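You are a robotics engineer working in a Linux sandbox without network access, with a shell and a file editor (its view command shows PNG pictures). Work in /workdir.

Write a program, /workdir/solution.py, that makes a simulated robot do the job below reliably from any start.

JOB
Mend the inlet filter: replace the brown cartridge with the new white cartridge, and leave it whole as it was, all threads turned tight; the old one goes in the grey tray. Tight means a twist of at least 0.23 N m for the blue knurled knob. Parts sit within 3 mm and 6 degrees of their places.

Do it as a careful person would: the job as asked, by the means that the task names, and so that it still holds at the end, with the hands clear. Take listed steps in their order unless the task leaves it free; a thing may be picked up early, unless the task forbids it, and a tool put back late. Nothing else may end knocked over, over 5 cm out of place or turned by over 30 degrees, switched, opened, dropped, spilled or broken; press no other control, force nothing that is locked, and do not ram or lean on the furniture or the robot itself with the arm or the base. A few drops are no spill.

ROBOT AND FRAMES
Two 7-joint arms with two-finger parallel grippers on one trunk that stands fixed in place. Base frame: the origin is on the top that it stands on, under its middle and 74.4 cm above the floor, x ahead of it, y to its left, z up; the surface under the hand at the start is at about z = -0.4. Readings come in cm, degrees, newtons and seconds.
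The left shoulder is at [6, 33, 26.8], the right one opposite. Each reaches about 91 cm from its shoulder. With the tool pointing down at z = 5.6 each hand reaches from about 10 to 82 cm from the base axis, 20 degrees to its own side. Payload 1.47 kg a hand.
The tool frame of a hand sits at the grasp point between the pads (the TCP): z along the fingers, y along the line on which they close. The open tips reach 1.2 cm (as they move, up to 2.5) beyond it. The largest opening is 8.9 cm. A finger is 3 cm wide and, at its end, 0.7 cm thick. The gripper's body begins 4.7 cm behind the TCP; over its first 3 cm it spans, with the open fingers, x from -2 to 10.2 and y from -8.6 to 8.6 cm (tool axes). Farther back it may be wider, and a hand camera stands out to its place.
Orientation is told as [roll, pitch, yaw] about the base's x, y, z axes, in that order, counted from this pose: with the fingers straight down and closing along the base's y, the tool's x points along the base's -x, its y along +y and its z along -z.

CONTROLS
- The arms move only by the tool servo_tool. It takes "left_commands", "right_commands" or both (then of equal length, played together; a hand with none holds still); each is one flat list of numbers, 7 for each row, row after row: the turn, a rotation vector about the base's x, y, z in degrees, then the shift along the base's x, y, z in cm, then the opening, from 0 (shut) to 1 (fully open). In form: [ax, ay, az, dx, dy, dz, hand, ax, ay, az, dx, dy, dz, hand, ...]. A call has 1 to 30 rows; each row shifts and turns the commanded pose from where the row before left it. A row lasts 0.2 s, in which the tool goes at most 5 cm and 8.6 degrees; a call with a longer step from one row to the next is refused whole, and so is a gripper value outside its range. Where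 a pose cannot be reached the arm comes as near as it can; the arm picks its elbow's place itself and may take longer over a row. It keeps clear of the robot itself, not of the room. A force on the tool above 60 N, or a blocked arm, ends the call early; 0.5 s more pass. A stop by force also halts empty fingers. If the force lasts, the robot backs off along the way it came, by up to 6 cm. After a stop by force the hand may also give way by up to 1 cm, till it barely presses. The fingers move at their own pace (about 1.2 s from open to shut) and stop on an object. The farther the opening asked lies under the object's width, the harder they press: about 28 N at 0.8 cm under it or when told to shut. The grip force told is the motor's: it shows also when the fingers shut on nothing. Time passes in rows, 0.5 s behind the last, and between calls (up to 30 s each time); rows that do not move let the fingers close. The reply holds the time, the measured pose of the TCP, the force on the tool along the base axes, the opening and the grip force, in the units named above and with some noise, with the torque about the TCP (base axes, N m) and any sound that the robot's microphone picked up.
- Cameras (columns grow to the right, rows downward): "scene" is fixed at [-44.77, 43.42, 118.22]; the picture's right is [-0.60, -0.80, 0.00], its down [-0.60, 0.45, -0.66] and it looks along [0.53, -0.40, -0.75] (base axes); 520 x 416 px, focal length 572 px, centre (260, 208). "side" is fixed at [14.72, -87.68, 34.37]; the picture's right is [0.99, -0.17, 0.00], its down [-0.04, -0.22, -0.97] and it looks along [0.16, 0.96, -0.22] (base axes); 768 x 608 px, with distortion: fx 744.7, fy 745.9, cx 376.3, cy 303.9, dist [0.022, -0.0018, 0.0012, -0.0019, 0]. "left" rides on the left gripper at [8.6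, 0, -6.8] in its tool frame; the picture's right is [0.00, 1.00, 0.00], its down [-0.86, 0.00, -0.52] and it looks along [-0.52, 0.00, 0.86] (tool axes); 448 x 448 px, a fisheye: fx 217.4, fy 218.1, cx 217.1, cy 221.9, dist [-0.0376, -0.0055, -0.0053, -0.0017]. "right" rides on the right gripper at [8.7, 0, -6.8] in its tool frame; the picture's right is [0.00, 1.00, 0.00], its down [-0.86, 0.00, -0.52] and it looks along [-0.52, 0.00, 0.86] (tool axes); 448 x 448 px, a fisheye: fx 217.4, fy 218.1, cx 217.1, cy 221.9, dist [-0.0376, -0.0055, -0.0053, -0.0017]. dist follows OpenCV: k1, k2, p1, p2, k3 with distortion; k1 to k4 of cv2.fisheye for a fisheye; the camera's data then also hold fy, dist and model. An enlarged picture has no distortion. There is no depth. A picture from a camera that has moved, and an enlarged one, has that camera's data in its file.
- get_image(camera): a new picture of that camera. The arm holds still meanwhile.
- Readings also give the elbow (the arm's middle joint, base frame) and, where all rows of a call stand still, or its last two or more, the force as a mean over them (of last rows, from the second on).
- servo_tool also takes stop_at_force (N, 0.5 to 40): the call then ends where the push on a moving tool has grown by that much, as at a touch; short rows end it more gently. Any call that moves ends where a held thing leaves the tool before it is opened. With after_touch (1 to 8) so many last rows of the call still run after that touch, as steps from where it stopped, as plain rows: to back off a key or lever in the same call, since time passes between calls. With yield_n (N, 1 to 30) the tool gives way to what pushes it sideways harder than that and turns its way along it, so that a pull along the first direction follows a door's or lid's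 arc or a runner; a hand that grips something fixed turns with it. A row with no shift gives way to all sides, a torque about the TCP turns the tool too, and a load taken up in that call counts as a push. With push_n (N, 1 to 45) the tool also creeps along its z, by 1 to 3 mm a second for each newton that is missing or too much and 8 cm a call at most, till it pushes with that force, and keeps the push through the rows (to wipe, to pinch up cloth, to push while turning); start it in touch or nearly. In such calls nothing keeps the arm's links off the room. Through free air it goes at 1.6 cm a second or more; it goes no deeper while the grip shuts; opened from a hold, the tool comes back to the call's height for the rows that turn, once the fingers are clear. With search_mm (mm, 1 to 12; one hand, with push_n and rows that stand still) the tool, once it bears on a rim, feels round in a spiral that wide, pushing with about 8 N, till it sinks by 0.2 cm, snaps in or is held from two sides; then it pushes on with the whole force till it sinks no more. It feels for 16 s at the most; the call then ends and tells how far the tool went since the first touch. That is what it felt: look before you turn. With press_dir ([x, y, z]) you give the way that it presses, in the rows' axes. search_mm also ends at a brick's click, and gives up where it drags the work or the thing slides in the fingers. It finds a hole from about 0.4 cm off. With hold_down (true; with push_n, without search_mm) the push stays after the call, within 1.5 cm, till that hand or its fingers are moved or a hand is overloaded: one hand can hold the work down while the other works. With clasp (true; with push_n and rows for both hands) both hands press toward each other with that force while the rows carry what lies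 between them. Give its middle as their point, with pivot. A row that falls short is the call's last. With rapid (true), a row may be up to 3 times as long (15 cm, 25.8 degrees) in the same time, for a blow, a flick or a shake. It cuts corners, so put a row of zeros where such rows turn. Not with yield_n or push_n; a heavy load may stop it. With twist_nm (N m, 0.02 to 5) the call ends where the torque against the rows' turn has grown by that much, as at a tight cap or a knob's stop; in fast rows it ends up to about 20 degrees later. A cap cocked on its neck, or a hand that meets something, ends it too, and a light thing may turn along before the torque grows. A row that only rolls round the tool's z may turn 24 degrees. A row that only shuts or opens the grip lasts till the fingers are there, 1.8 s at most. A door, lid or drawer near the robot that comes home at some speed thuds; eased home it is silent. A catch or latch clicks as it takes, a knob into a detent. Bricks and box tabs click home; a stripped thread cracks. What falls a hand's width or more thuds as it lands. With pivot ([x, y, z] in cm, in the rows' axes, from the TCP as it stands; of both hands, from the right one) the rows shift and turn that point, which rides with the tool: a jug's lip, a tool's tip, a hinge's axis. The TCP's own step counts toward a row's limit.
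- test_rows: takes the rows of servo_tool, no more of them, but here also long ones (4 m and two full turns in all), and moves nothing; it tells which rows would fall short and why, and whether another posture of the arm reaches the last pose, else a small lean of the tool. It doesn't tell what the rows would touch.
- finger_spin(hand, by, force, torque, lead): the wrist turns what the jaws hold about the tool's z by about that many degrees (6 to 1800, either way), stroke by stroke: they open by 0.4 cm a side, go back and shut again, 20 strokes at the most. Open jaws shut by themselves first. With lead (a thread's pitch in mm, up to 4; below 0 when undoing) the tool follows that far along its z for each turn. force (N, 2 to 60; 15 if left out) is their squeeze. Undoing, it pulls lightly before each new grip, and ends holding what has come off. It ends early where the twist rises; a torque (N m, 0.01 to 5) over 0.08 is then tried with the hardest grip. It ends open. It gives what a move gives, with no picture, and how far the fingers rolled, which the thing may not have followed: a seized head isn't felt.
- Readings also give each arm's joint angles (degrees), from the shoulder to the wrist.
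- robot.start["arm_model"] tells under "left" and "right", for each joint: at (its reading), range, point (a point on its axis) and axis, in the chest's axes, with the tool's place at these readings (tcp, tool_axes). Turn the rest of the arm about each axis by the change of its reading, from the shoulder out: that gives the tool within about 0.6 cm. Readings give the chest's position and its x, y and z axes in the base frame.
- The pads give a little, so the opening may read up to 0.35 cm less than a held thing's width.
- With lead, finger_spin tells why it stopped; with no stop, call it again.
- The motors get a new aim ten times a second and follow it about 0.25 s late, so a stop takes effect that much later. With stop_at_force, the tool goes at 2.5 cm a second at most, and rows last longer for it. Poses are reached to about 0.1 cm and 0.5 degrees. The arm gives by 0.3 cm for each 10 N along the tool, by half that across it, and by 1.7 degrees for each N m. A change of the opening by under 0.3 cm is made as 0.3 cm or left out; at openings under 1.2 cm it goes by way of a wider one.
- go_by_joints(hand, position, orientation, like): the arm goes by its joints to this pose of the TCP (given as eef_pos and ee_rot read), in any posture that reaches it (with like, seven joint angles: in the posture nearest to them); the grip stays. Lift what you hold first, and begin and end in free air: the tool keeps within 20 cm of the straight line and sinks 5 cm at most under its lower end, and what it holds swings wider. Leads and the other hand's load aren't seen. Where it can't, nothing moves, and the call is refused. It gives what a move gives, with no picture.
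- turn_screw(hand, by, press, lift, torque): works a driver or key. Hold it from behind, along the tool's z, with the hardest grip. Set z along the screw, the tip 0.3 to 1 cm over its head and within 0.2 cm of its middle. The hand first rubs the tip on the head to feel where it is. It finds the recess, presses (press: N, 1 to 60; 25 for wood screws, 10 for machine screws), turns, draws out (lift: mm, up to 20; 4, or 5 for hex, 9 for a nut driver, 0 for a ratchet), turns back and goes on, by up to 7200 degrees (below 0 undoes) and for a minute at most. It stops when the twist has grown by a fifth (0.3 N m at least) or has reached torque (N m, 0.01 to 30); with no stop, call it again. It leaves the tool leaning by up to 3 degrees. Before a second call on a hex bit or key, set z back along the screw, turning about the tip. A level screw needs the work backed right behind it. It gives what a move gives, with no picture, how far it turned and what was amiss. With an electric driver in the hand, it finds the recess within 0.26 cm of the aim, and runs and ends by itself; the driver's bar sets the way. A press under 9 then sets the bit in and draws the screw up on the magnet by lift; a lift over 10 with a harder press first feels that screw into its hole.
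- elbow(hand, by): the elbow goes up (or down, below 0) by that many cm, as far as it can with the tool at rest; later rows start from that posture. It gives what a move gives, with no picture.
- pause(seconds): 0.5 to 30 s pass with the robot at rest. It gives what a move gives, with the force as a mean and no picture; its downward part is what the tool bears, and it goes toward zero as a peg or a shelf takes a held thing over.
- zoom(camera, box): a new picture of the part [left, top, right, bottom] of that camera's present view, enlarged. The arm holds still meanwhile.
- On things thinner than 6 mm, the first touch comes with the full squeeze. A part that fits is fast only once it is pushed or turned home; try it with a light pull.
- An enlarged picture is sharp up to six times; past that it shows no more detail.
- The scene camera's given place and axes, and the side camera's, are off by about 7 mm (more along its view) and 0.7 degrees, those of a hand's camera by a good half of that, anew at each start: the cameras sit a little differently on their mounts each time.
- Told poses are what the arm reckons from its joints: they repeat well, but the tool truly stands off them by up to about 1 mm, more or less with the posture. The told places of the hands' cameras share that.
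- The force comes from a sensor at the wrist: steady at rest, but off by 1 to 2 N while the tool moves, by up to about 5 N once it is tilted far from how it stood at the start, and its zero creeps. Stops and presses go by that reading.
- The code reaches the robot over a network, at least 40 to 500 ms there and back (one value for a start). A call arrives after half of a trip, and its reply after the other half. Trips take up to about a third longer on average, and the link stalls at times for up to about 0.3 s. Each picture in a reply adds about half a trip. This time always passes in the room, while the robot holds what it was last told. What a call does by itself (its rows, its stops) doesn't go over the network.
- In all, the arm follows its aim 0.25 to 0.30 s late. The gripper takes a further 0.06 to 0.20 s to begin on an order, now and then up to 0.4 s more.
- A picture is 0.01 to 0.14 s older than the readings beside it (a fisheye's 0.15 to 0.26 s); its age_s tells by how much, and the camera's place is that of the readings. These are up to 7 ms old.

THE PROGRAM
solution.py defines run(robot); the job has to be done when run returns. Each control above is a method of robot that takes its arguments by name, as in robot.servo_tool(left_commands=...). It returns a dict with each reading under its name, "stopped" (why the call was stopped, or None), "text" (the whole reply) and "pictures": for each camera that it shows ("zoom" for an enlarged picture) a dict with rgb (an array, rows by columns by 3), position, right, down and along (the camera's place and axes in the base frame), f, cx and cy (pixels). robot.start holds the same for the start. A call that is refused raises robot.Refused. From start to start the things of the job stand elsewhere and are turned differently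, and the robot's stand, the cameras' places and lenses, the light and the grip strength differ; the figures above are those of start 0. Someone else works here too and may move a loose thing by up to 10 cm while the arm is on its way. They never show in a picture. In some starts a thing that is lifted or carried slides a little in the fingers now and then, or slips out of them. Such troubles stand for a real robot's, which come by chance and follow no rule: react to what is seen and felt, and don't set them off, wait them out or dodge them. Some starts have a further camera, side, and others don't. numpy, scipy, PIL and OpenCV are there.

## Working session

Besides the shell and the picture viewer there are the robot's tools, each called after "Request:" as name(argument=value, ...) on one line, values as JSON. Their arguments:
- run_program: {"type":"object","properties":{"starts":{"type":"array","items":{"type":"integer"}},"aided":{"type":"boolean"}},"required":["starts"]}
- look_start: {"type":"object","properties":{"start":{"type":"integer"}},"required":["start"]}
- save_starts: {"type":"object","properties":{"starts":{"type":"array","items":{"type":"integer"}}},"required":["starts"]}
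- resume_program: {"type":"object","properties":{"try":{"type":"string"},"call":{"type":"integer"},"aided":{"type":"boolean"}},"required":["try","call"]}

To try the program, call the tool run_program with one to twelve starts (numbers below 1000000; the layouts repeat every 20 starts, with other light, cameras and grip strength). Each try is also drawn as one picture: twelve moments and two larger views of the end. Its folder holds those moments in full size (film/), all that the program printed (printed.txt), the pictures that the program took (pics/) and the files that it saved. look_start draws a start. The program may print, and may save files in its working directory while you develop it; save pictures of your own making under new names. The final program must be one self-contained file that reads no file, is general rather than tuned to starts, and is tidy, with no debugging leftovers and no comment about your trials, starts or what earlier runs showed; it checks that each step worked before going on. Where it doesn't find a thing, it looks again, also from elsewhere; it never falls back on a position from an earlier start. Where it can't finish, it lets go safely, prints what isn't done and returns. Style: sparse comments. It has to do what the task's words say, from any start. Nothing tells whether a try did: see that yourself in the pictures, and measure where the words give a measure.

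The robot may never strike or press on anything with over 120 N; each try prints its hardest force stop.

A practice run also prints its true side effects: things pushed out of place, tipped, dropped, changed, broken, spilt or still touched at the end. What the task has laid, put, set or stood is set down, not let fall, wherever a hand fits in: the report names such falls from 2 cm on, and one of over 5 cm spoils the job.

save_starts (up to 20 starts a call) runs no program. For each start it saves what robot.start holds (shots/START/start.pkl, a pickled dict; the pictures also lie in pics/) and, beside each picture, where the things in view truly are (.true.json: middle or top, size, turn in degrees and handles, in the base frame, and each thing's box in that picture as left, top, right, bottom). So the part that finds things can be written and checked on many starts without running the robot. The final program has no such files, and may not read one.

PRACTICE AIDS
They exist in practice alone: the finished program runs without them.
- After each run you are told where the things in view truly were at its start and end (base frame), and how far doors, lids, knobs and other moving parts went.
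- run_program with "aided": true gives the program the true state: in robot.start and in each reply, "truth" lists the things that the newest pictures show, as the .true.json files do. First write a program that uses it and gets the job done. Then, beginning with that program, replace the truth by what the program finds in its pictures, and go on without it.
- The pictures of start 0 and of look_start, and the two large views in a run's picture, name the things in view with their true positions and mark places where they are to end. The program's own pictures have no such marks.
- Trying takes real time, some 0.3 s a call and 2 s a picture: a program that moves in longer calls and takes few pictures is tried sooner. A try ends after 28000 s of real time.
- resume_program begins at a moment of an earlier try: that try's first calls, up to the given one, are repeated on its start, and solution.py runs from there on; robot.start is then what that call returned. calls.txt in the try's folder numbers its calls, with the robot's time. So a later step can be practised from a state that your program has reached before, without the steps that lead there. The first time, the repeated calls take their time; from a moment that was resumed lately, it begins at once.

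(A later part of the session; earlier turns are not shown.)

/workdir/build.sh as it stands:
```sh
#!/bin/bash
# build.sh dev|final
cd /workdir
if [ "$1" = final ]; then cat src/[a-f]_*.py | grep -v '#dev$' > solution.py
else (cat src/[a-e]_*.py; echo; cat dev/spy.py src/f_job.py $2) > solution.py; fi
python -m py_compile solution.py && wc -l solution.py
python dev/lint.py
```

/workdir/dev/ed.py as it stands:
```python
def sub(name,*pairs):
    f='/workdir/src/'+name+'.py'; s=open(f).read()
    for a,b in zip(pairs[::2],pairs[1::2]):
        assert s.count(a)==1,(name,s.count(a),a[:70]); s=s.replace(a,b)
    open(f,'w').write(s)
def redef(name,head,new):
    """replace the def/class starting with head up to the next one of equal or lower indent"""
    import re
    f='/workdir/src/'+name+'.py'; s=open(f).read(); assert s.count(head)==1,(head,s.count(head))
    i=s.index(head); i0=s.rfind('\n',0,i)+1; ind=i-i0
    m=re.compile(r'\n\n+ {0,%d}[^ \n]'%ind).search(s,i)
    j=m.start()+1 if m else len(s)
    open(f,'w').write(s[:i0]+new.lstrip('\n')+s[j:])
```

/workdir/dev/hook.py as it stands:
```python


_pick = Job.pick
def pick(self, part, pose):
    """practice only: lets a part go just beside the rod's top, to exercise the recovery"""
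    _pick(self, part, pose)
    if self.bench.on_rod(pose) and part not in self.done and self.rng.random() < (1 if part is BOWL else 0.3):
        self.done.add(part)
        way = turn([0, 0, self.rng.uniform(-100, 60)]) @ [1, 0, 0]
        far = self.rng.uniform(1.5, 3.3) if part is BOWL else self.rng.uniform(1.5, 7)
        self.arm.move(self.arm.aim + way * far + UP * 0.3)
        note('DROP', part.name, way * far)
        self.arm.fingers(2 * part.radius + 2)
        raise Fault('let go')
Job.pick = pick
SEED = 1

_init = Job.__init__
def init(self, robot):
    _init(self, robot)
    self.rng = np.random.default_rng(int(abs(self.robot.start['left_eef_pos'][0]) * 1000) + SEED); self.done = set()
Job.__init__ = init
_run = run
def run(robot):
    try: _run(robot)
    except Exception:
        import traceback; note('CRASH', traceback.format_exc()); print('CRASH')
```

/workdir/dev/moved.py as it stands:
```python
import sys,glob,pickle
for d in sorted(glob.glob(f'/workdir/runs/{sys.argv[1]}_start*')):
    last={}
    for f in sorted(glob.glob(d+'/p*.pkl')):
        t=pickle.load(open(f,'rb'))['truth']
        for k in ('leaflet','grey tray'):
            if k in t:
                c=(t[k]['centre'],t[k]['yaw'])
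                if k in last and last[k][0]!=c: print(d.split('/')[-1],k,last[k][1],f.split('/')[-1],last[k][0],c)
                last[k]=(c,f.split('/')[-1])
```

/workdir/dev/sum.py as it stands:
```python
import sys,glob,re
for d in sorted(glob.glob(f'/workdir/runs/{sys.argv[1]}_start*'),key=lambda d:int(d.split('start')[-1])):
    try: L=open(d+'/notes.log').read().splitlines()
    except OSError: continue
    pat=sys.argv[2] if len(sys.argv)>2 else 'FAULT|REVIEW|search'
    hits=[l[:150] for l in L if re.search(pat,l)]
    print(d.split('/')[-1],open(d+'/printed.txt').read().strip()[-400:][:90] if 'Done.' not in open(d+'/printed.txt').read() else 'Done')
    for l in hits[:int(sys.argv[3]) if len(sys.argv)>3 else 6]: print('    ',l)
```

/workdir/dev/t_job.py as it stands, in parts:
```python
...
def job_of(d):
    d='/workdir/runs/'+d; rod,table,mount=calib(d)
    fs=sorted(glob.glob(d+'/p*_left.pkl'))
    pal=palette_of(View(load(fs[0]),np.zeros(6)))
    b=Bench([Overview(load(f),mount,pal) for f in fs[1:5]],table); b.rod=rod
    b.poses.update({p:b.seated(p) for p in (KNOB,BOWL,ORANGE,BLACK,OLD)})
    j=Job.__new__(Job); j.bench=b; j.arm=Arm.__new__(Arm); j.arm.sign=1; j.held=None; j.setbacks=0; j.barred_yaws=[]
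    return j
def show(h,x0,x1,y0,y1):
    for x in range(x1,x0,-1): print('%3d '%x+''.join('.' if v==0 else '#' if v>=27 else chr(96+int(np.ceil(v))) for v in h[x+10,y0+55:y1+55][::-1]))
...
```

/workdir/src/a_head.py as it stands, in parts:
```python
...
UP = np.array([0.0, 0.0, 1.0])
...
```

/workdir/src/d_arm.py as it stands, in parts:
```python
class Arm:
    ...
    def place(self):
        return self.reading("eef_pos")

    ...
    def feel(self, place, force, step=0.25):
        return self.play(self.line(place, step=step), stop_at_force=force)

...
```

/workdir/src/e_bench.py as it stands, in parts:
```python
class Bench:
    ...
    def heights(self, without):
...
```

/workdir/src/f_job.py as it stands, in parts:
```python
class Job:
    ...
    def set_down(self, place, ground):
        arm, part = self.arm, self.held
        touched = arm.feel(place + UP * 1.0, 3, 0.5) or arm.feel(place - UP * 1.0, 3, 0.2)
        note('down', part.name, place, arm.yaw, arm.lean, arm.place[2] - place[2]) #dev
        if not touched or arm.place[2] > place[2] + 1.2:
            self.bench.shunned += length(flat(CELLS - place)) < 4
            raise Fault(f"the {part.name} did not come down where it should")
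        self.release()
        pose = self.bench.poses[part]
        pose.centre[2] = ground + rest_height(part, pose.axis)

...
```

```bash
cd /workdir/runs && sed -n '4,22p' 041_start301/notes.log | cut -c1-170; grep -E '^(10[5-9]|11[0-4]) ' 041_start301/calls.log | cut -c1-200; echo; grep -E '^(10[3-9]|1[1-4][0-9]) ' 041_start307/notes.log | grep -v sighting | cut -c1-150; cd ../dev; for r in 021 023 024 026 027 028 029 030 031 033 034 035 036; do python moved.py $r; done | cut -c1-150
```

```text
12 survey white cartridge [0.7  0.24 0.33 0.38 0.16 0.14 0.1  0.18 0.28 0.28]
12 STEP measure the filter
25 survey bowl [0.61 0.2  0.12 0.07 0.05 0.03 0.12 0.04 0.14 0.13]
25 survey white cartridge [0.75 0.23 0.4  0.11 0.21 0.14 0.14 0.16 0.19 0.27]
25 gauge [19.17  5.75  0.  ] -0.59 0.04 0.92 [-0.16 -0.57  0.17 -0.6  -0.18 -0.24]
25 STEP take off the knob
90 strokes 13
91 DROP knob [2.18 2.2  0.  ]
92 FAULT take_off ['knob'] let go 
97 REVIEW knob [21.37  7.94 15.01] [25.13  1.77  0.31] 0.95 ([21.3, 7.9, 15.2], 0)
98 sighting knob [25.08  1.71  0.31] 180.0 0.97 ([21.3, 7.9, 15.2], 0)
101 hover knob 180.0 28.0 [ 0.08 -0.03  0.  ] 0.84
109 held knob [-0.64  0.08  1.28] 77.0 0.81 [ 0.06 -0.06  2.49] 0.54 ([35.0, 4.9, 6.2], 90) SLID
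113 down knob [33.8  -2.08  4.09] 240.0 -49.1 -0.96
113 FAULT take_off ['knob'] the knob did not come down where it should 
119 held knob [ 0.09  0.07 -0.06] 89.66 0.79 [-0.59  0.07  3.72] 0.82 ([35.2, 7.3, 7.6], 103) 
121 down knob [35.62  9.32  4.09] 75.0 -49.1 -0.95
121 FAULT take_off ['knob'] the knob did not come down where it should 
127 held knob [ 0.01  0.08 -0.07] 89.91 0.8 [-0.63  0.08  3.68] 0.8 ([34.6, 1.3, 7.6], 103) 
105 servo_tool 10 15 t 205.4 [26.28, 1.69, 7.46] [0.4, -27.8, 179.8] F [-0.2, 0.2, -0.2] T [-0.02, 0.01, 0.02] w 3.6 23.5 E [15. 27. 55.] J7 34.3  
106 test_rows {'left_commands': 26} every row is in reach
107 servo_tool 24 t 211.1 [33.98, 6.75, 7.31] [0.8, 62.1, 120.5] F [-0.6, 0.4, -0.5] T [-0.09, -0.06, 0.02] w 3.6 23.8 E [28. 30. 46.] J7 -24.6  
108 get_image {'camera': 'left'} 
109 zoom {'camera': 'left', 'box': [155, 210, 287, 342]} 
110 test_rows {'left_commands': 24} every row is in reach
111 servo_tool 22 t 216.6 [33.76, -2.28, 9.11] [0.6, 49.1, -119.7] F [0.1, 0.1, -0.4] T [0.0, 0.01, 0.0] w 3.6 24.3 E [18.  7. 35.] J7 -29.6  
112 servo_tool 9 3 t 219.0 [33.76, -2.21, 5.09] [0.6, 49.0, -119.8] F [0.0, 0.0, -0.3] T [0.02, 0.0, 0.0] w 3.6 23.9 E [18.  7. 33.] J7 -27.8  
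113 servo_tool 10 3 t 221.7 [33.77, -2.18, 3.13] [0.6, 49.1, -119.8] F [-0.1, 0.3, -0.1] T [-0.04, 0.01, -0.01] w 3.6 23.7 E [18.  6. 31.] J7 -27.1  
114 pause 0.5 t 222.7 [33.77, -2.19, 3.15] [0.6, 49.0, -119.8] F [0.0, 0.3, -0.3] T [-0.02, 0.0, -0.01] w 3.6 24.2 E [18.  6. 31.] J7 -27.2  

103 DROP bowl [2.86 0.55 0.  ]
104 FAULT take_off ['bowl'] let go 
113 hint bowl [32.51 16.45 -0.89] 54.74 0.0
119 hint bowl [51.58 42.45  3.3 ] 153.03 0.38
121 hint bowl [58.29 14.04  3.62] 145.92 0.38
123 hint bowl [58.45 31.18  1.81] 104.22 0.41
125 hint bowl [36.38 10.42  3.94] 9.71 0.04
131 hint bowl [54.55 21.59  3.57] 147.95 0.3
133 hint bowl [48.73 53.9   2.93] 116.26 0.46
135 hint bowl [57.19 54.45 -0.65] 64.03 0.46
137 hint bowl [49.07 54.66  3.1 ] 115.64 0.47
143 hint bowl [58.69 11.5   4.58] 152.66 0.3
145 hint bowl [58.31 15.39  4.11] 126.15 0.31
147 hint bowl [59.61 15.01  3.19] 128.82 0.33
149 hint bowl [58.83 11.56  4.48] 153.63 0.3
021_start105 grey tray p171_left.pkl p177_left.pkl ([24.1, -13.7, 1.3], -94.0) ([24.2, -13.7, 1.3], -94.0)
021_start107 grey tray p166_left.pkl p172_left.pkl ([17.0, -14.9, 0.8], -97.0) ([17.0, -15.0, 0.8], -97.0)
023_start13 grey tray p175_zoom.pkl p186_left.pkl ([34.8, 2.0, 1.3], -49.0) ([35.0, 2.2, 1.3], -50.0)
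023_start2 grey tray p098_zoom.pkl p109_left.pkl ([19.4, -17.3, 1.0], -87.0) ([19.4, -17.4, 1.0], -87.0)
023_start9 grey tray p238_zoom.pkl p251_left.pkl ([24.4, -18.6, 1.2], -90.0) ([24.5, -18.7, 1.2], -90.0)
024_start5 grey tray p192_zoom.pkl p204_left.pkl ([24.1, -13.7, 1.3], -94.0) ([24.2, -13.7, 1.3], -94.0)
024_start5 grey tray p232_zoom.pkl p240_left.pkl ([24.2, -13.7, 1.3], -94.0) ([24.1, -13.6, 1.3], -94.0)
024_start5 grey tray p244_zoom.pkl p253_left.pkl ([24.1, -13.6, 1.3], -94.0) ([24.2, -13.7, 1.3], -94.0)
024_start5 grey tray p257_zoom.pkl p265_left.pkl ([24.2, -13.7, 1.3], -94.0) ([24.2, -13.7, 1.3], -95.0)
024_start5 grey tray p269_zoom.pkl p277_left.pkl ([24.2, -13.7, 1.3], -95.0) ([24.2, -13.6, 1.3], -95.0)
024_start5 grey tray p305_zoom.pkl p314_left.pkl ([24.2, -13.6, 1.3], -95.0) ([24.2, -13.7, 1.3], -95.0)
024_start5 grey tray p330_zoom.pkl p338_left.pkl ([24.2, -13.7, 1.3], -95.0) ([24.2, -13.6, 1.3], -95.0)
024_start5 grey tray p354_zoom.pkl p362_left.pkl ([24.2, -13.6, 1.3], -95.0) ([24.1, -13.6, 1.3], -95.0)
024_start7 leaflet p021_zoom.pkl p088_left.pkl ([44.7, 27.5, 12.5], -83.0) ([44.8, 27.5, 12.5], -83.0)
026_start11 leaflet p125_zoom.pkl p133_left.pkl ([56.9, 18.6, 12.5], -77.0) ([57.2, 18.7, 12.5], -76.0)
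027_start219 grey tray p205_left.pkl p211_left.pkl ([22.5, -26.0, 0.5], -95.0) ([22.5, -26.1, 0.5], -95.0)
028_start219 grey tray p235_left.pkl p241_left.pkl ([22.5, -26.0, 0.5], -95.0) ([22.5, -26.1, 0.5], -95.0)
030_start219 leaflet p077_left.pkl p081_zoom.pkl ([48.1, -6.2, 12.3], -114.0) ([48.2, -6.2, 12.3], -114.0)
030_start219 leaflet p117_left.pkl p126_left.pkl ([48.2, -6.2, 12.3], -114.0) ([47.4, -2.5, 12.3], -113.0)
```

View /workdir/runs/041_start307/film.png

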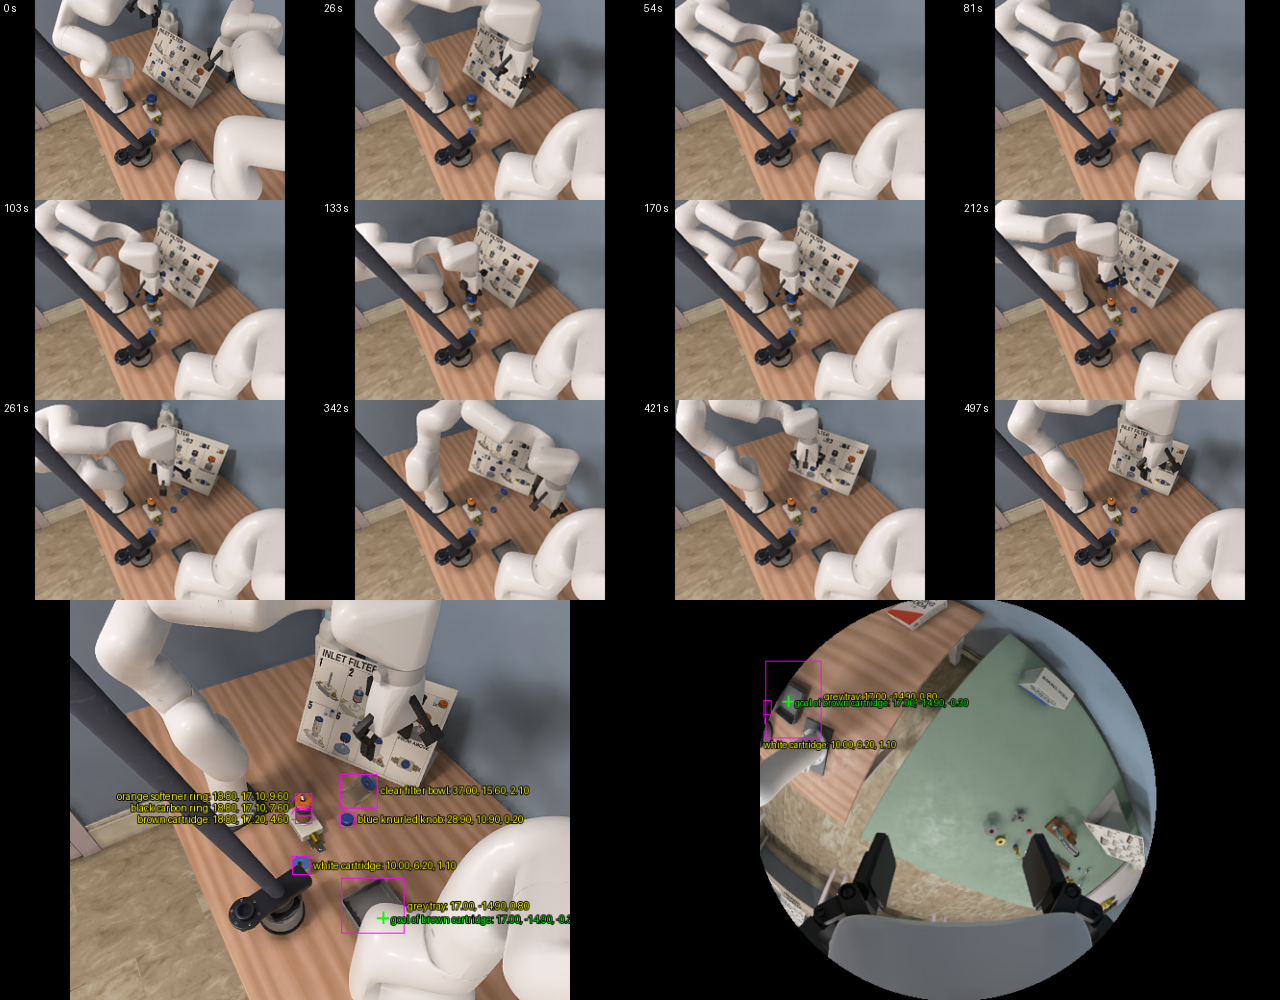

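```bash
cd /workdir/dev && python - <<'E'
from ed import *
sub('f_job','arm.feel(place - UP * 1.0, 3, 0.2)','arm.feel(place - UP * 3.0, 3, 0.2)',
'if not touched or arm.place[2] > place[2] + 1.2:','if not touched or arm.place[2] > place[2] + 1.2 + 0.2 * self.setbacks:')
E
cd .. && ./build.sh dev dev/hook.py; grep -E 'down|held' runs/041_start305/notes.log | cut -c1-150 | head -20; grep -E '^(1[6-9][0-9]|2[0-7][0-9]) ' runs/041_start305/notes.log | grep -E 'FAULT|hover|sighting.* 0\.[5-9]' | cut -c1-150
```

```text
1352 solution.py
107 held knob [-0.18  0.04  0.35] 80.09 0.57 [ 0.01 -0.12  2.28] 0.36 ([19.1, 0.9, 6.5], 90) SLID
109 down knob [19.56 -1.1   2.61] 285.0 -62.0 0.09
130 held knob [-0.05  0.06  0.17] 14.89 0.69 [-0.39  0.07  1.43] 0.65 ([19.2, 0.9, 6.0], 10) 
132 down knob [18.24  1.76  2.2 ] 135.0 -62.18 0.1
278 held bowl [ 0.09 -0.12  0.38] 4.64 0.95 [-3.18 -0.03  2.98] 0.94 ([13.6, 9.3, 9.3], 5) 
280 down bowl [14.77  8.23  8.6 ] -45.0 -62.2 0.32
300 held orange ring [-0.   -0.02 -0.02] 0.65 0.94 [-0.01 -0.03  1.82] 0.95 ([33.0, 25.0, 5.7], 0) 
302 down orange ring [33.   25.02  2.42] 75.0 0.0 0.0
349 down brown cartridge [ 24.   -13.97   5.25] 90.0 0.0 -0.04
368 held white cartridge [-0.05 -0.01  0.09] 0.57 1.0 [0.03 0.01 3.27] 1.0 ([24.3, 18.4, 16.7], 0) 
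394 held black ring [-0.02  0.    0.02] 0.94 0.8 [0.01 0.   1.52] 0.8 ([24.4, 18.4, 16.1], 0) 
420 held orange ring [-0.1   0.01  0.01] 0.9 0.91 [-0.11  0.01  1.75] 0.94 ([24.4, 18.4, 15.7], 0) 
446 held bowl [ 0.07 -0.05  0.02] 0.84 0.99 [0.01 0.   4.59] 0.99 ([24.3, 18.4, 19.5], 0) 
472 held knob [-0.13  0.06  0.14] 4.57 0.82 [0.03 0.05 1.74] 0.75 ([20.7, 17.7, 15.7], 0) 
160 hover bowl 120.0 0.0 [0. 0. 0.] 1.0
166 FAULT take_off ['bowl'] let go 
208 sighting bowl [41.26 30.07  2.6 ] 90.0 0.78 ([41.2, 30.1, 2.6], 90)
215 FAULT take_off ['bowl'] there is no clear way 
235 sighting bowl [39.25 29.71  2.6 ] 90.0 0.83 ([39.2, 29.8, 2.6], 90)
241 FAULT take_off ['bowl'] there is no clear way 
265 sighting bowl [35.3  29.82  2.6 ] 90.0 0.86 ([35.3, 29.9, 2.7], 90)
269 hover bowl 263.9 28.0 [ 0.05 -0.01  0.  ] 0.96
```

Request:
run_program(starts=[301,302,304,306,308,310,312,313], aided=true)

```text
start 301: the program ran to its end; ended at 494 s after 347 calls; force stops 0; side effects: wf knob on the floor; picture: runs/042_start301/film.png
truly, at the start (base frame, cm): white cartridge middle [7.3, -7.4, 1.3], turned -131.0 degrees; black carbon ring middle [19.2, 5.8, 7.8], turned -84.0 degrees; orange softener ring middle [19.2, 5.8, 9.8], turned -84.0 degrees; clear filter bowl middle [19.2, 5.8, 6.9], turned -84.0 degrees; blue knurled knob middle [19.2, 5.8, 12.5], turned -84.0 degrees; brown cartridge middle [19.2, 5.8, 4.8], turned -84.0 degrees; scrap top [31.5, -17.0, -0.1], turned 159.0 degrees; leaflet middle [58.2, -1.3, 12.8], turned -84.0 degrees; grey tray middle [31.5, -17.0, 1.0], turned 159.0 degrees
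truly, at the end (base frame, cm): white cartridge middle [-0.9, -9.8, 1.3], turned -131.0 degrees; black carbon ring middle [19.2, 5.8, 7.8], turned -84.0 degrees; orange softener ring middle [19.2, 5.8, 9.8], turned -84.0 degrees; clear filter bowl middle [19.2, 5.8, 6.9], turned -84.0 degrees; blue knurled knob middle [-162.6, -168.5, -72.7], turned -109.0 degrees; brown cartridge middle [19.2, 5.8, 4.8], turned -84.0 degrees; scrap top [31.5, -17.0, -0.1], turned 159.0 degrees; grey tray middle [31.5, -17.0, 1.0], turned 159.0 degrees; leaflet middle [58.2, -1.6, 12.8], turned -84.0 degrees
Stopped, as the knob was not found. Not done: take off the knob; take off the bowl; take off the orange ring; take off the black ring; take out the brown cartridge; put on the white cartridge; put on the black ring; put on the orange ring; put on the bowl; screw the knob tight; have the brown cartridge in the tray.

start 302: the program ran to its end; ended at 713 s after 446 calls; force stops 0; side effects: none; picture: runs/042_start302/film.png
truly, at the start (base frame, cm): white cartridge middle [13.5, -2.9, 1.3], turned 114.0 degrees; black carbon ring middle [15.5, 14.6, 7.8], turned -87.0 degrees; orange softener ring middle [15.5, 14.6, 9.9], turned -87.0 degrees; clear filter bowl middle [15.5, 14.6, 7.0], turned -87.0 degrees; blue knurled knob middle [15.5, 14.6, 12.8], turned -149.0 degrees; brown cartridge middle [15.5, 14.6, 4.8], turned -87.0 degrees; scrap top [19.4, -17.3, -0.1], turned -87.0 degrees; leaflet middle [41.0, 24.6, 12.8], turned -106.0 degrees; grey tray middle [19.4, -17.3, 1.0], turned -87.0 degrees
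truly, at the end (base frame, cm): white cartridge middle [15.5, 14.5, 4.8], turned 113.0 degrees; black carbon ring middle [15.5, 14.5, 7.8], turned -88.0 degrees; orange softener ring middle [15.6, 14.6, 9.9], turned -120.0 degrees; clear filter bowl middle [15.5, 14.6, 7.0], turned 143.0 degrees; blue knurled knob middle [15.5, 14.6, 12.5], turned 21.0 degrees; brown cartridge middle [19.9, -17.1, 1.7], turned -87.0 degrees; scrap top [19.4, -17.3, -0.1], turned -87.0 degrees; leaflet middle [41.2, 25.1, 12.8], turned -106.0 degrees; grey tray middle [19.4, -17.3, 1.0], turned -87.0 degrees
The knob took a twist of 0.33 N m, 0.44 at the peak.
Done.

start 304: the program ran to its end; ended at 704 s after 410 calls; force stops 0; side effects: none; picture: runs/042_start304/film.png
truly, at the start (base frame, cm): white cartridge middle [33.9, 11.6, 0.9], turned 82.0 degrees; black carbon ring middle [19.8, 10.2, 7.4], turned -95.0 degrees; orange softener ring middle [19.8, 10.2, 9.4], turned -95.0 degrees; clear filter bowl middle [19.8, 10.2, 6.5], turned -95.0 degrees; blue knurled knob middle [19.8, 10.2, 12.1], turned -95.0 degrees; brown cartridge middle [19.8, 10.2, 4.4], turned -95.0 degrees; scrap top [19.0, -21.8, -0.5], turned -95.0 degrees; leaflet middle [53.1, -0.6, 12.3], turned -91.0 degrees; grey tray middle [19.0, -21.8, 0.6], turned -95.0 degrees
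truly, at the end (base frame, cm): 
The knob took a twist of 0.54 N m, 0.67 at the peak.
Done.

start 306: the program ran to its end; ended at 1334 s after 750 calls; force stops 0; side effects: none; picture: runs/042_start306/film.png
truly, at the start (base frame, cm): white cartridge middle [11.1, 16.8, 1.7], turned -143.0 degrees; black carbon ring middle [23.8, 12.1, 8.2], turned -89.0 degrees; orange softener ring middle [23.8, 12.1, 10.2], turned -89.0 degrees; clear filter bowl middle [23.8, 12.1, 7.3], turned -89.0 degrees; blue knurled knob middle [23.8, 12.1, 12.9], turned -89.0 degrees; brown cartridge middle [23.8, 12.1, 5.2], turned -89.0 degrees; scrap top [26.3, -19.9, 0.3], turned -89.0 degrees; leaflet middle [53.9, 8.9, 13.1], turned -75.0 degrees; grey tray middle [26.3, -19.9, 1.4], turned -89.0 degrees
truly, at the end (base frame, cm): white cartridge middle [23.8, 12.1, 5.2], turned -143.0 degrees; black carbon ring middle [23.8, 12.0, 8.2], turned 180.0 degrees; orange softener ring middle [23.8, 12.0, 10.2], turned -68.0 degrees; clear filter bowl middle [23.8, 12.0, 7.3], turned -107.0 degrees; blue knurled knob middle [23.8, 12.1, 12.9], turned 136.0 degrees; brown cartridge middle [25.9, -20.1, 2.1], turned -90.0 degrees; scrap top [26.3, -19.9, 0.3], turned -89.0 degrees; leaflet middle [53.9, 8.9, 13.1], turned -75.0 degrees; grey tray middle [26.3, -19.9, 1.4], turned -89.0 degrees
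The knob took a twist of 0.42 N m, 0.54 at the peak.
Done.

start 308: the program ran to its end; ended at 845 s after 436 calls; force stops 0; side effects: none; picture: runs/042_start308/film.png
truly, at the start (base frame, cm): white cartridge middle [24.8, -1.8, 1.8], turned 19.0 degrees; black carbon ring middle [27.1, 18.1, 8.3], turned -96.0 degrees; orange softener ring middle [27.1, 18.1, 10.3], turned -96.0 degrees; clear filter bowl middle [27.1, 18.1, 7.4], turned -96.0 degrees; blue knurled knob middle [27.1, 18.1, 13.1], turned 64.0 degrees; brown cartridge middle [27.1, 18.1, 5.3], turned -96.0 degrees; scrap top [25.5, -13.9, 0.4], turned -96.0 degrees; leaflet middle [59.9, 14.7, 13.3], turned -88.0 degrees; grey tray middle [25.5, -13.9, 1.5], turned -96.0 degrees
truly, at the end (base frame, cm): white cartridge middle [27.1, 18.1, 5.3], turned 48.0 degrees; black carbon ring middle [27.1, 18.0, 8.3], turned -143.0 degrees; orange softener ring middle [27.1, 18.1, 10.3], turned -105.0 degrees; clear filter bowl middle [27.1, 18.0, 7.4], turned -135.0 degrees; blue knurled knob middle [27.1, 18.1, 13.0], turned 58.0 degrees; brown cartridge middle [26.0, -14.1, 2.2], turned -98.0 degrees; scrap top [25.5, -13.9, 0.4], turned -96.0 degrees; grey tray middle [25.5, -13.9, 1.5], turned -96.0 degrees; leaflet middle [59.9, 14.7, 13.3], turned -88.0 degrees
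The knob took a twist of 0.42 N m, 0.52 at the peak.
Done.

start 310: the program ran to its end; ended at 794 s after 441 calls; force stops 0; side effects: none; picture: runs/042_start310/film.png
truly, at the start (base frame, cm): white cartridge middle [12.4, 4.2, 1.7], turned 33.0 degrees; black carbon ring middle [25.3, 9.0, 8.2], turned -93.0 degrees; orange softener ring middle [25.3, 9.0, 10.3], turned -93.0 degrees; clear filter bowl middle [25.3, 9.0, 7.4], turned -93.0 degrees; blue knurled knob middle [25.3, 9.0, 13.0], turned 154.0 degrees; brown cartridge middle [25.3, 9.0, 5.2], turned -93.0 degrees; scrap top [25.9, -23.0, 0.3], turned -93.0 degrees; grey tray middle [25.9, -23.0, 1.4], turned -93.0 degrees; leaflet middle [60.7, 18.3, 13.2], turned -112.0 degrees
truly, at the end (base frame, cm): white cartridge middle [25.4, 9.0, 5.2], turned 33.0 degrees; black carbon ring middle [25.4, 9.0, 8.2], turned 132.0 degrees; orange softener ring middle [25.4, 9.0, 10.3], turned 169.0 degrees; clear filter bowl middle [25.3, 8.9, 7.4], turned -86.0 degrees; blue knurled knob middle [25.3, 9.0, 12.9], turned -99.0 degrees; brown cartridge middle [26.0, -23.0, 2.1], turned -75.0 degrees; scrap top [25.9, -23.0, 0.3], turned -93.0 degrees; grey tray middle [25.9, -23.0, 1.4], turned -93.0 degrees
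The knob took a twist of 0.48 N m, 0.58 at the peak.
Done.

start 312: the program ran to its end; ended at 676 s after 398 calls; force stops 0; side effects: none; picture: runs/042_start312/film.png
truly, at the start (base frame, cm): white cartridge middle [14.9, 12.5, 0.9], turned 42.0 degrees; black carbon ring middle [21.9, 4.7, 7.4], turned -95.0 degrees; orange softener ring middle [21.9, 4.7, 9.4], turned -95.0 degrees; clear filter bowl middle [21.9, 4.7, 6.5], turned -95.0 degrees; blue knurled knob middle [21.9, 4.7, 12.2], turned -139.0 degrees; brown cartridge middle [21.9, 4.7, 4.4], turned -95.0 degrees; scrap top [21.7, -16.9, -0.5], turned 155.0 degrees; grey tray middle [21.7, -16.9, 0.6], turned 155.0 degrees; leaflet middle [62.1, -0.9, 12.3], turned -94.0 degrees
truly, at the end (base frame, cm): white cartridge middle [22.0, 4.7, 4.4], turned -44.0 degrees; black carbon ring middle [22.0, 4.7, 7.4], turned -97.0 degrees; orange softener ring middle [22.0, 4.7, 9.4], turned -101.0 degrees; clear filter bowl middle [22.0, 4.7, 6.5], turned -31.0 degrees; blue knurled knob middle [21.9, 4.7, 12.1], turned 39.0 degrees; brown cartridge middle [22.0, -16.9, 1.3], turned -99.0 degrees; scrap top [21.7, -16.9, -0.5], turned 155.0 degrees; grey tray middle [21.7, -16.9, 0.6], turned 155.0 degrees; leaflet middle [62.1, -0.9, 12.3], turned -94.0 degrees
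The knob took a twist of 0.39 N m, 0.62 at the peak.
Done.

start 313: the program ran to its end; ended at 761 s after 427 calls; force stops 0; side effects: none; picture: runs/042_start313/film.png
truly, at the start (base frame, cm): white cartridge middle [25.3, 25.9, 1.6], turned -79.0 degrees; black carbon ring middle [19.6, 16.1, 8.1], turned -84.0 degrees; orange softener ring middle [19.6, 16.1, 10.1], turned -84.0 degrees; clear filter bowl middle [19.6, 16.1, 7.2], turned -84.0 degrees; blue knurled knob middle [19.6, 16.1, 12.8], turned 96.0 degrees; brown cartridge middle [19.6, 16.1, 5.1], turned -84.0 degrees; scrap top [34.8, 2.0, 0.2], turned -49.0 degrees; leaflet middle [55.7, 24.0, 13.0], turned -88.0 degrees; grey tray middle [34.8, 2.0, 1.3], turned -49.0 degrees
truly, at the end (base frame, cm): white cartridge middle [19.7, 16.1, 5.1], turned -18.0 degrees; black carbon ring middle [19.6, 16.2, 8.1], turned -79.0 degrees; orange softener ring middle [19.6, 16.1, 10.1], turned -79.0 degrees; clear filter bowl middle [19.6, 16.1, 7.2], turned 133.0 degrees; blue knurled knob middle [19.6, 16.1, 12.8], turned 19.0 degrees; brown cartridge middle [35.0, 1.9, 2.0], turned -122.0 degrees; scrap top [34.8, 2.0, 0.2], turned -49.0 degrees; grey tray middle [34.8, 2.0, 1.3], turned -49.0 degrees; leaflet middle [55.7, 24.0, 13.0], turned -88.0 degrees
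The knob took a twist of 0.42 N m, 0.50 at the peak.
Done.
```

```bash
cd /workdir/dev; python sum.py 042 'FAULT|DROP|CRASH' 14 | grep -v 'let go'; python moved.py 042; grep leant ../runs/042*/calls.log | cut -c1-330
```

```text
042_start301 Stopped, as the knob was not found. Not done: take off the knob; take off the bowl; take o
     91 DROP knob [2.18 2.2  0.  ]
     129 FAULT take_off ['knob'] the knob was not found 
     155 FAULT take_off ['knob'] the knob was not found 
     179 FAULT take_off ['knob'] the knob was not found 
     205 FAULT take_off ['knob'] the knob was not found 
     244 FAULT take_off ['knob'] the knob was not found 
     268 FAULT take_off ['knob'] the knob is no longer where it was 
     309 FAULT take_off ['knob'] the knob was not found 
     343 FAULT take_off ['knob'] the knob was not found 
042_start302 Done
     93 DROP bowl [ 1.5  -1.89  0.  ]
     156 DROP orange ring [ 4.11 -4.75  0.  ]
042_start304 Done
     108 DROP bowl [ 2.21 -0.26  0.  ]
     168 DROP black ring [ 4.17 -3.26  0.  ]
042_start306 Done
     113 DROP bowl [ 2.86 -0.18  0.  ]
     204 DROP black ring [ 3.55 -3.69  0.  ]
     333 FAULT take_off ['black ring'] there is no clear way 
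     348 FAULT take_off ['black ring'] there is no clear way 
     380 FAULT take_off ['black ring'] there is no clear way 
     522 FAULT take_off ['black ring'] there is no clear way 
042_start308 Done
     108 DROP bowl [1.73 0.07 0.  ]
042_start310 Done
     103 DROP bowl [1.57 0.23 0.  ]
     196 FAULT clear_rod [] the part left the fingers 
042_start312 Done
     103 DROP bowl [-0.02 -1.54  0.  ]
042_start313 Done
     108 DROP bowl [ 0.07 -2.85  0.  ]
     205 DROP brown cartridge [ 6.55 -1.78  0.  ]
042_start301 leaflet p280_zoom.pkl p284_zoom.pkl ([58.2, -1.3, 12.8], -84.0) ([58.2, -1.6, 12.8], -84.0)
042_start302 leaflet p270_zoom.pkl p277_zoom.pkl ([41.0, 24.6, 12.8], -106.0) ([41.2, 25.1, 12.8], -106.0)
```

```bash
cd /workdir/runs && grep -E '^(26[6-9]|27[0-7]) ' 042_start302/calls.log | cut -c1-200; grep -E 'down|hover' 042_start302/notes.log | cut -c1-120; grep -E '^(27[7-9]|28[0-4]) ' 042_start301/calls.log | cut -c1-200; cd ../dev; cat > t_l2.py <<'E'
from t_job import *
j=job_of('042_start302'); b=j.bench
show(b.heights(None),20,50,-15,55)
E
python t_l2.py
```

```text
266 get_image {'camera': 'left'} 
267 zoom {'camera': 'left', 'box': [184, 135, 247, 198]} 
268 test_rows {'left_commands': 19} every row is in reach
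269 servo_tool 17 t 409.2 [23.92, 9.41, 6.5] [0.0, 0.2, 14.8] F [0.3, 0.2, 0.1] T [-0.04, 0.04, 0.0] w 6.02 0.0 E [21. 48. 48.] J7 -69.2  
270 zoom {'camera': 'left', 'box': [159, 174, 265, 280]} 
271 servo_tool 2 t 410.3 [23.98, 9.35, 5.42] [-0.1, 0.2, 14.8] F [0.2, 0.0, 0.0] T [-0.02, 0.03, 0.0] w 6.02 0.1 E [22. 47. 48.] J7 -68.4  
272 servo_tool 9 5 t 412.7 [24.05, 9.32, 2.07] [-0.1, 0.2, 14.8] F [0.0, 0.0, 0.0] T [-0.01, -0.02, 0.0] w 6.02 0.1 E [23. 44. 48.] J7 -64.9  
273 servo_tool 3 t 415.0 [24.04, 9.31, 2.12] [-0.2, 0.2, 15.3] F [-0.3, 0.5, 0.4] T [-0.05, 0.01, -0.01] w 4.03 27.3 E [23. 44. 48.] J7 -64.5  
274 servo_tool 11 15 t 417.8 [24.02, 9.3, 7.13] [-0.2, 0.2, 15.3] F [0.5, -0.1, 0.0] T [0.0, 0.07, 0.0] w 4.03 27.1 E [21. 48. 48.] J7 -69.5  
275 test_rows {'left_commands': 13} every row is in reach
276 servo_tool 11 t 420.7 [15.58, 14.59, 17.18] [0.0, -0.1, 45.2] F [0.0, -0.2, -0.1] T [0.02, -0.01, 0.0] w 4.03 26.4 E [14. 57. 42.] J7 -41.2  
277 zoom {'camera': 'left', 'box': [141, 197, 284, 340]} 
76 down knob [22.    1.    2.28] 90.0 0.0 -0.12
88 hover bowl 45.0 0.0 [0. 0. 0.] 1.0
127 hover bowl 191.05 0.0 [ 0.02 -0.07  0.  ] 1.0
137 down bowl [33.49 -7.49  8.57] 135.0 -44.23 0.01
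151 hover orange ring 45.0 0.0 [0. 0. 0.] 0.96
170 hover black ring 45.0 0.0 [0. 0. 0.] 0.9
180 down black ring [27.04 43.04  2.13] 45.0 0.0 -0.0
194 hover brown cartridge 90.0 0.0 [0. 0. 0.] 0.85
206 down brown cartridge [ 20.   -17.01   4.86] 90.0 0.0 0.0
218 hover white cartridge 90.0 0.0 [ 0.04 -0.03  0.  ] 1.0
244 hover black ring 45.0 0.0 [0.01 0.   0.  ] 1.0
270 hover orange ring 15.0 0.0 [ 0.04 -0.02  0.  ] 1.0
296 hover bowl 90.0 0.0 [-0.02  0.01  0.  ] 1.0
322 hover knob 90.0 0.0 [-0.   -0.03  0.  ] 0.96
277 test_rows {'left_commands': 21} every row is in reach
278 servo_tool 30 t 412.1 [57.88, 25.24, 24.81] [0.2, 0.0, -66.7] F [-0.3, -0.3, 0.3] T [0.03, -0.03, 0.0] w 8.87 0.1 E [16. 34. 55.] J7 125.7  
279 servo_tool 10 t 414.7 [59.58, 26.36, 9.76] [-0.2, -0.1, -59.8] F [-0.4, -0.2, 0.4] T [0.01, -0.05, 0.01] w 8.87 0.0 E [22. 35. 51.] J7 136.3  
280 zoom {'camera': 'left', 'box': [233, 236, 324, 327]} 
281 test_rows {'left_commands': 30} every row is in reach
282 servo_tool 30 t 421.6 [60.24, 27.51, 24.77] [0.2, -0.1, 146.5] F [-0.4, -0.2, 0.2] T [0.04, -0.04, 0.02] w 8.87 0.1 E [19. 37. 53.] J7 -17.9  
283 servo_tool 28 t 427.8 [60.82, 28.52, 14.72] [-0.2, -0.1, 0.2] F [0.0, 0.2, 0.2] T [-0.03, 0.01, 0.01] w 8.87 0.1 E [23. 45. 48.] J7 -149.2  
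284 zoom {'camera': 'left', 'box': [133, 215, 212, 293]} 
 50 ..........bcdefhijlmnpqstvwx######....................................
 49 ........abcefijklnpqrtwxyz###########.................................
 48 .....abceghijlmqrstuvyzz##############wwv.............................
 47 ...acdfgimnopqruvvwwxyz###############xxwwwv..........................
 46 abdgijklmnrrsstuvvwxz#################yyxxxwwwcb......................
 45 bcefhijlpprrstuvwxyz##################zzzyyxxxwwbba...................
 44 .bdefhiklmrstvwxyz#######################zzzyyyxdccba.................
 43 ..bdefhiklnuvwxy################################fedd..................
 42 ....aefhiklno####################################ffe..................
 41 .....bdfhiklnoq#############################zzzz#hhb..................
 40 .....aceghiklnoqr########################wwwxxxyyji...................
 39 ......bceghiklnoqr######################uuuvvwwwxkg...................
 38 .......bdeghiklnoqrt####################ttttuuvvvnd...................
 37 ..........eghiklnoqrtu#################rrrsssttuulb...................
 36 .............hikmnoqrtu###############pppqqrrrsssh....................
 35 .................mnpqrtuw############nnnoopppqqrrf....................
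 34 ....................pqstuwy##########mmmmnnoopppqc....................
 33 .......................stvwyz######kkkkklmmmnnnoi.....................
 32 ...........................wxz####iiiijjkkkllmmng.....................
 31 ..............................abcdegghhiijjjkkllc.....................
 30 ..................................acdegghhhiijjka.....................
 29 .....................................acdefghhhii......................
 28 ........................................abcdfggf......................
 27 ............................................bcdd......................
 26 ......................................................................
 25 ..................................................................cccc
 24 ...............................................................ccccc..
 23 ...............................................................c......
 22 ...............................................................c......
 21 ...............................................................c......
```

```bash
cd /workdir && ./build.sh final && cp solution.py dev/final_043.py && grep -nE 'note\(|SPY|Spy|truth|open\(|#dev' solution.py; grep -n '#' solution.py | cut -c1-150; awk 'length>120' solution.py | wc -l
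```

```text
1267 solution.py
unused ['run']
long []
15:HOUSING = np.s_[395:430, 150:290]  # the white gripper body in its own camera's picture
16:WRIST = 24.0  # its distance behind the TCP
17:TIP = 2.4  # reach of the half-shut fingertips beyond the TCP
19:ROD_TOP = 13.1  # heights count from the table
23:CARRY = 5.0  # least height of a carried part
24:CRUISE = 11.0  # and of an empty hand on its way
28:MIDDLE = np.array([28.0, 2.0, 0.0])  # of the space before the robot
33:STROKE = (10.0, 190.0)  # the yaws between which the knob is turned
34:STROKE_LEAD = 0.075  # its travel in one stroke
36:TORQUE = 0.23  # N m
45:    seat: float  # height of its foot in the whole filter
46:    depth: float  # how far below its top the fingertips take it
48:    contrast: float  # least step in that hue against the table
49:    mark: tuple  # (radius, height) of the circles that bound its piece of that hue
152:    match: float = 0.0  # share of the outline that the pictures bear out
575:        self.shunned = 1.0 * elbow_at_end + 2.0 * forearm_close  # for parking
655:        self.held = None  # the part in the fingers
656:        self.hold = None  # and its pose in the tool's frame
657:        self.setbacks, self.barred_yaws = 0, []  # within the present step
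669:    # Moving about
752:    # Looking
863:    # Taking and setting down
1007:    # Work on the rod
1019:        aside = np.array([3.8 if part is KNOB else 0, 0, 0])  # or the cap would lie behind it, blue on blue
1130:            twists.append([arm.twist(yaw) for yaw in [arm.yaw - 3] * 3])  # the reading flutters
1150:    # The steps: each does what is next and tells whether its aim is seen to be reached
1195:                return self.park()  # it may lie cocked, and the table squares it
0
```

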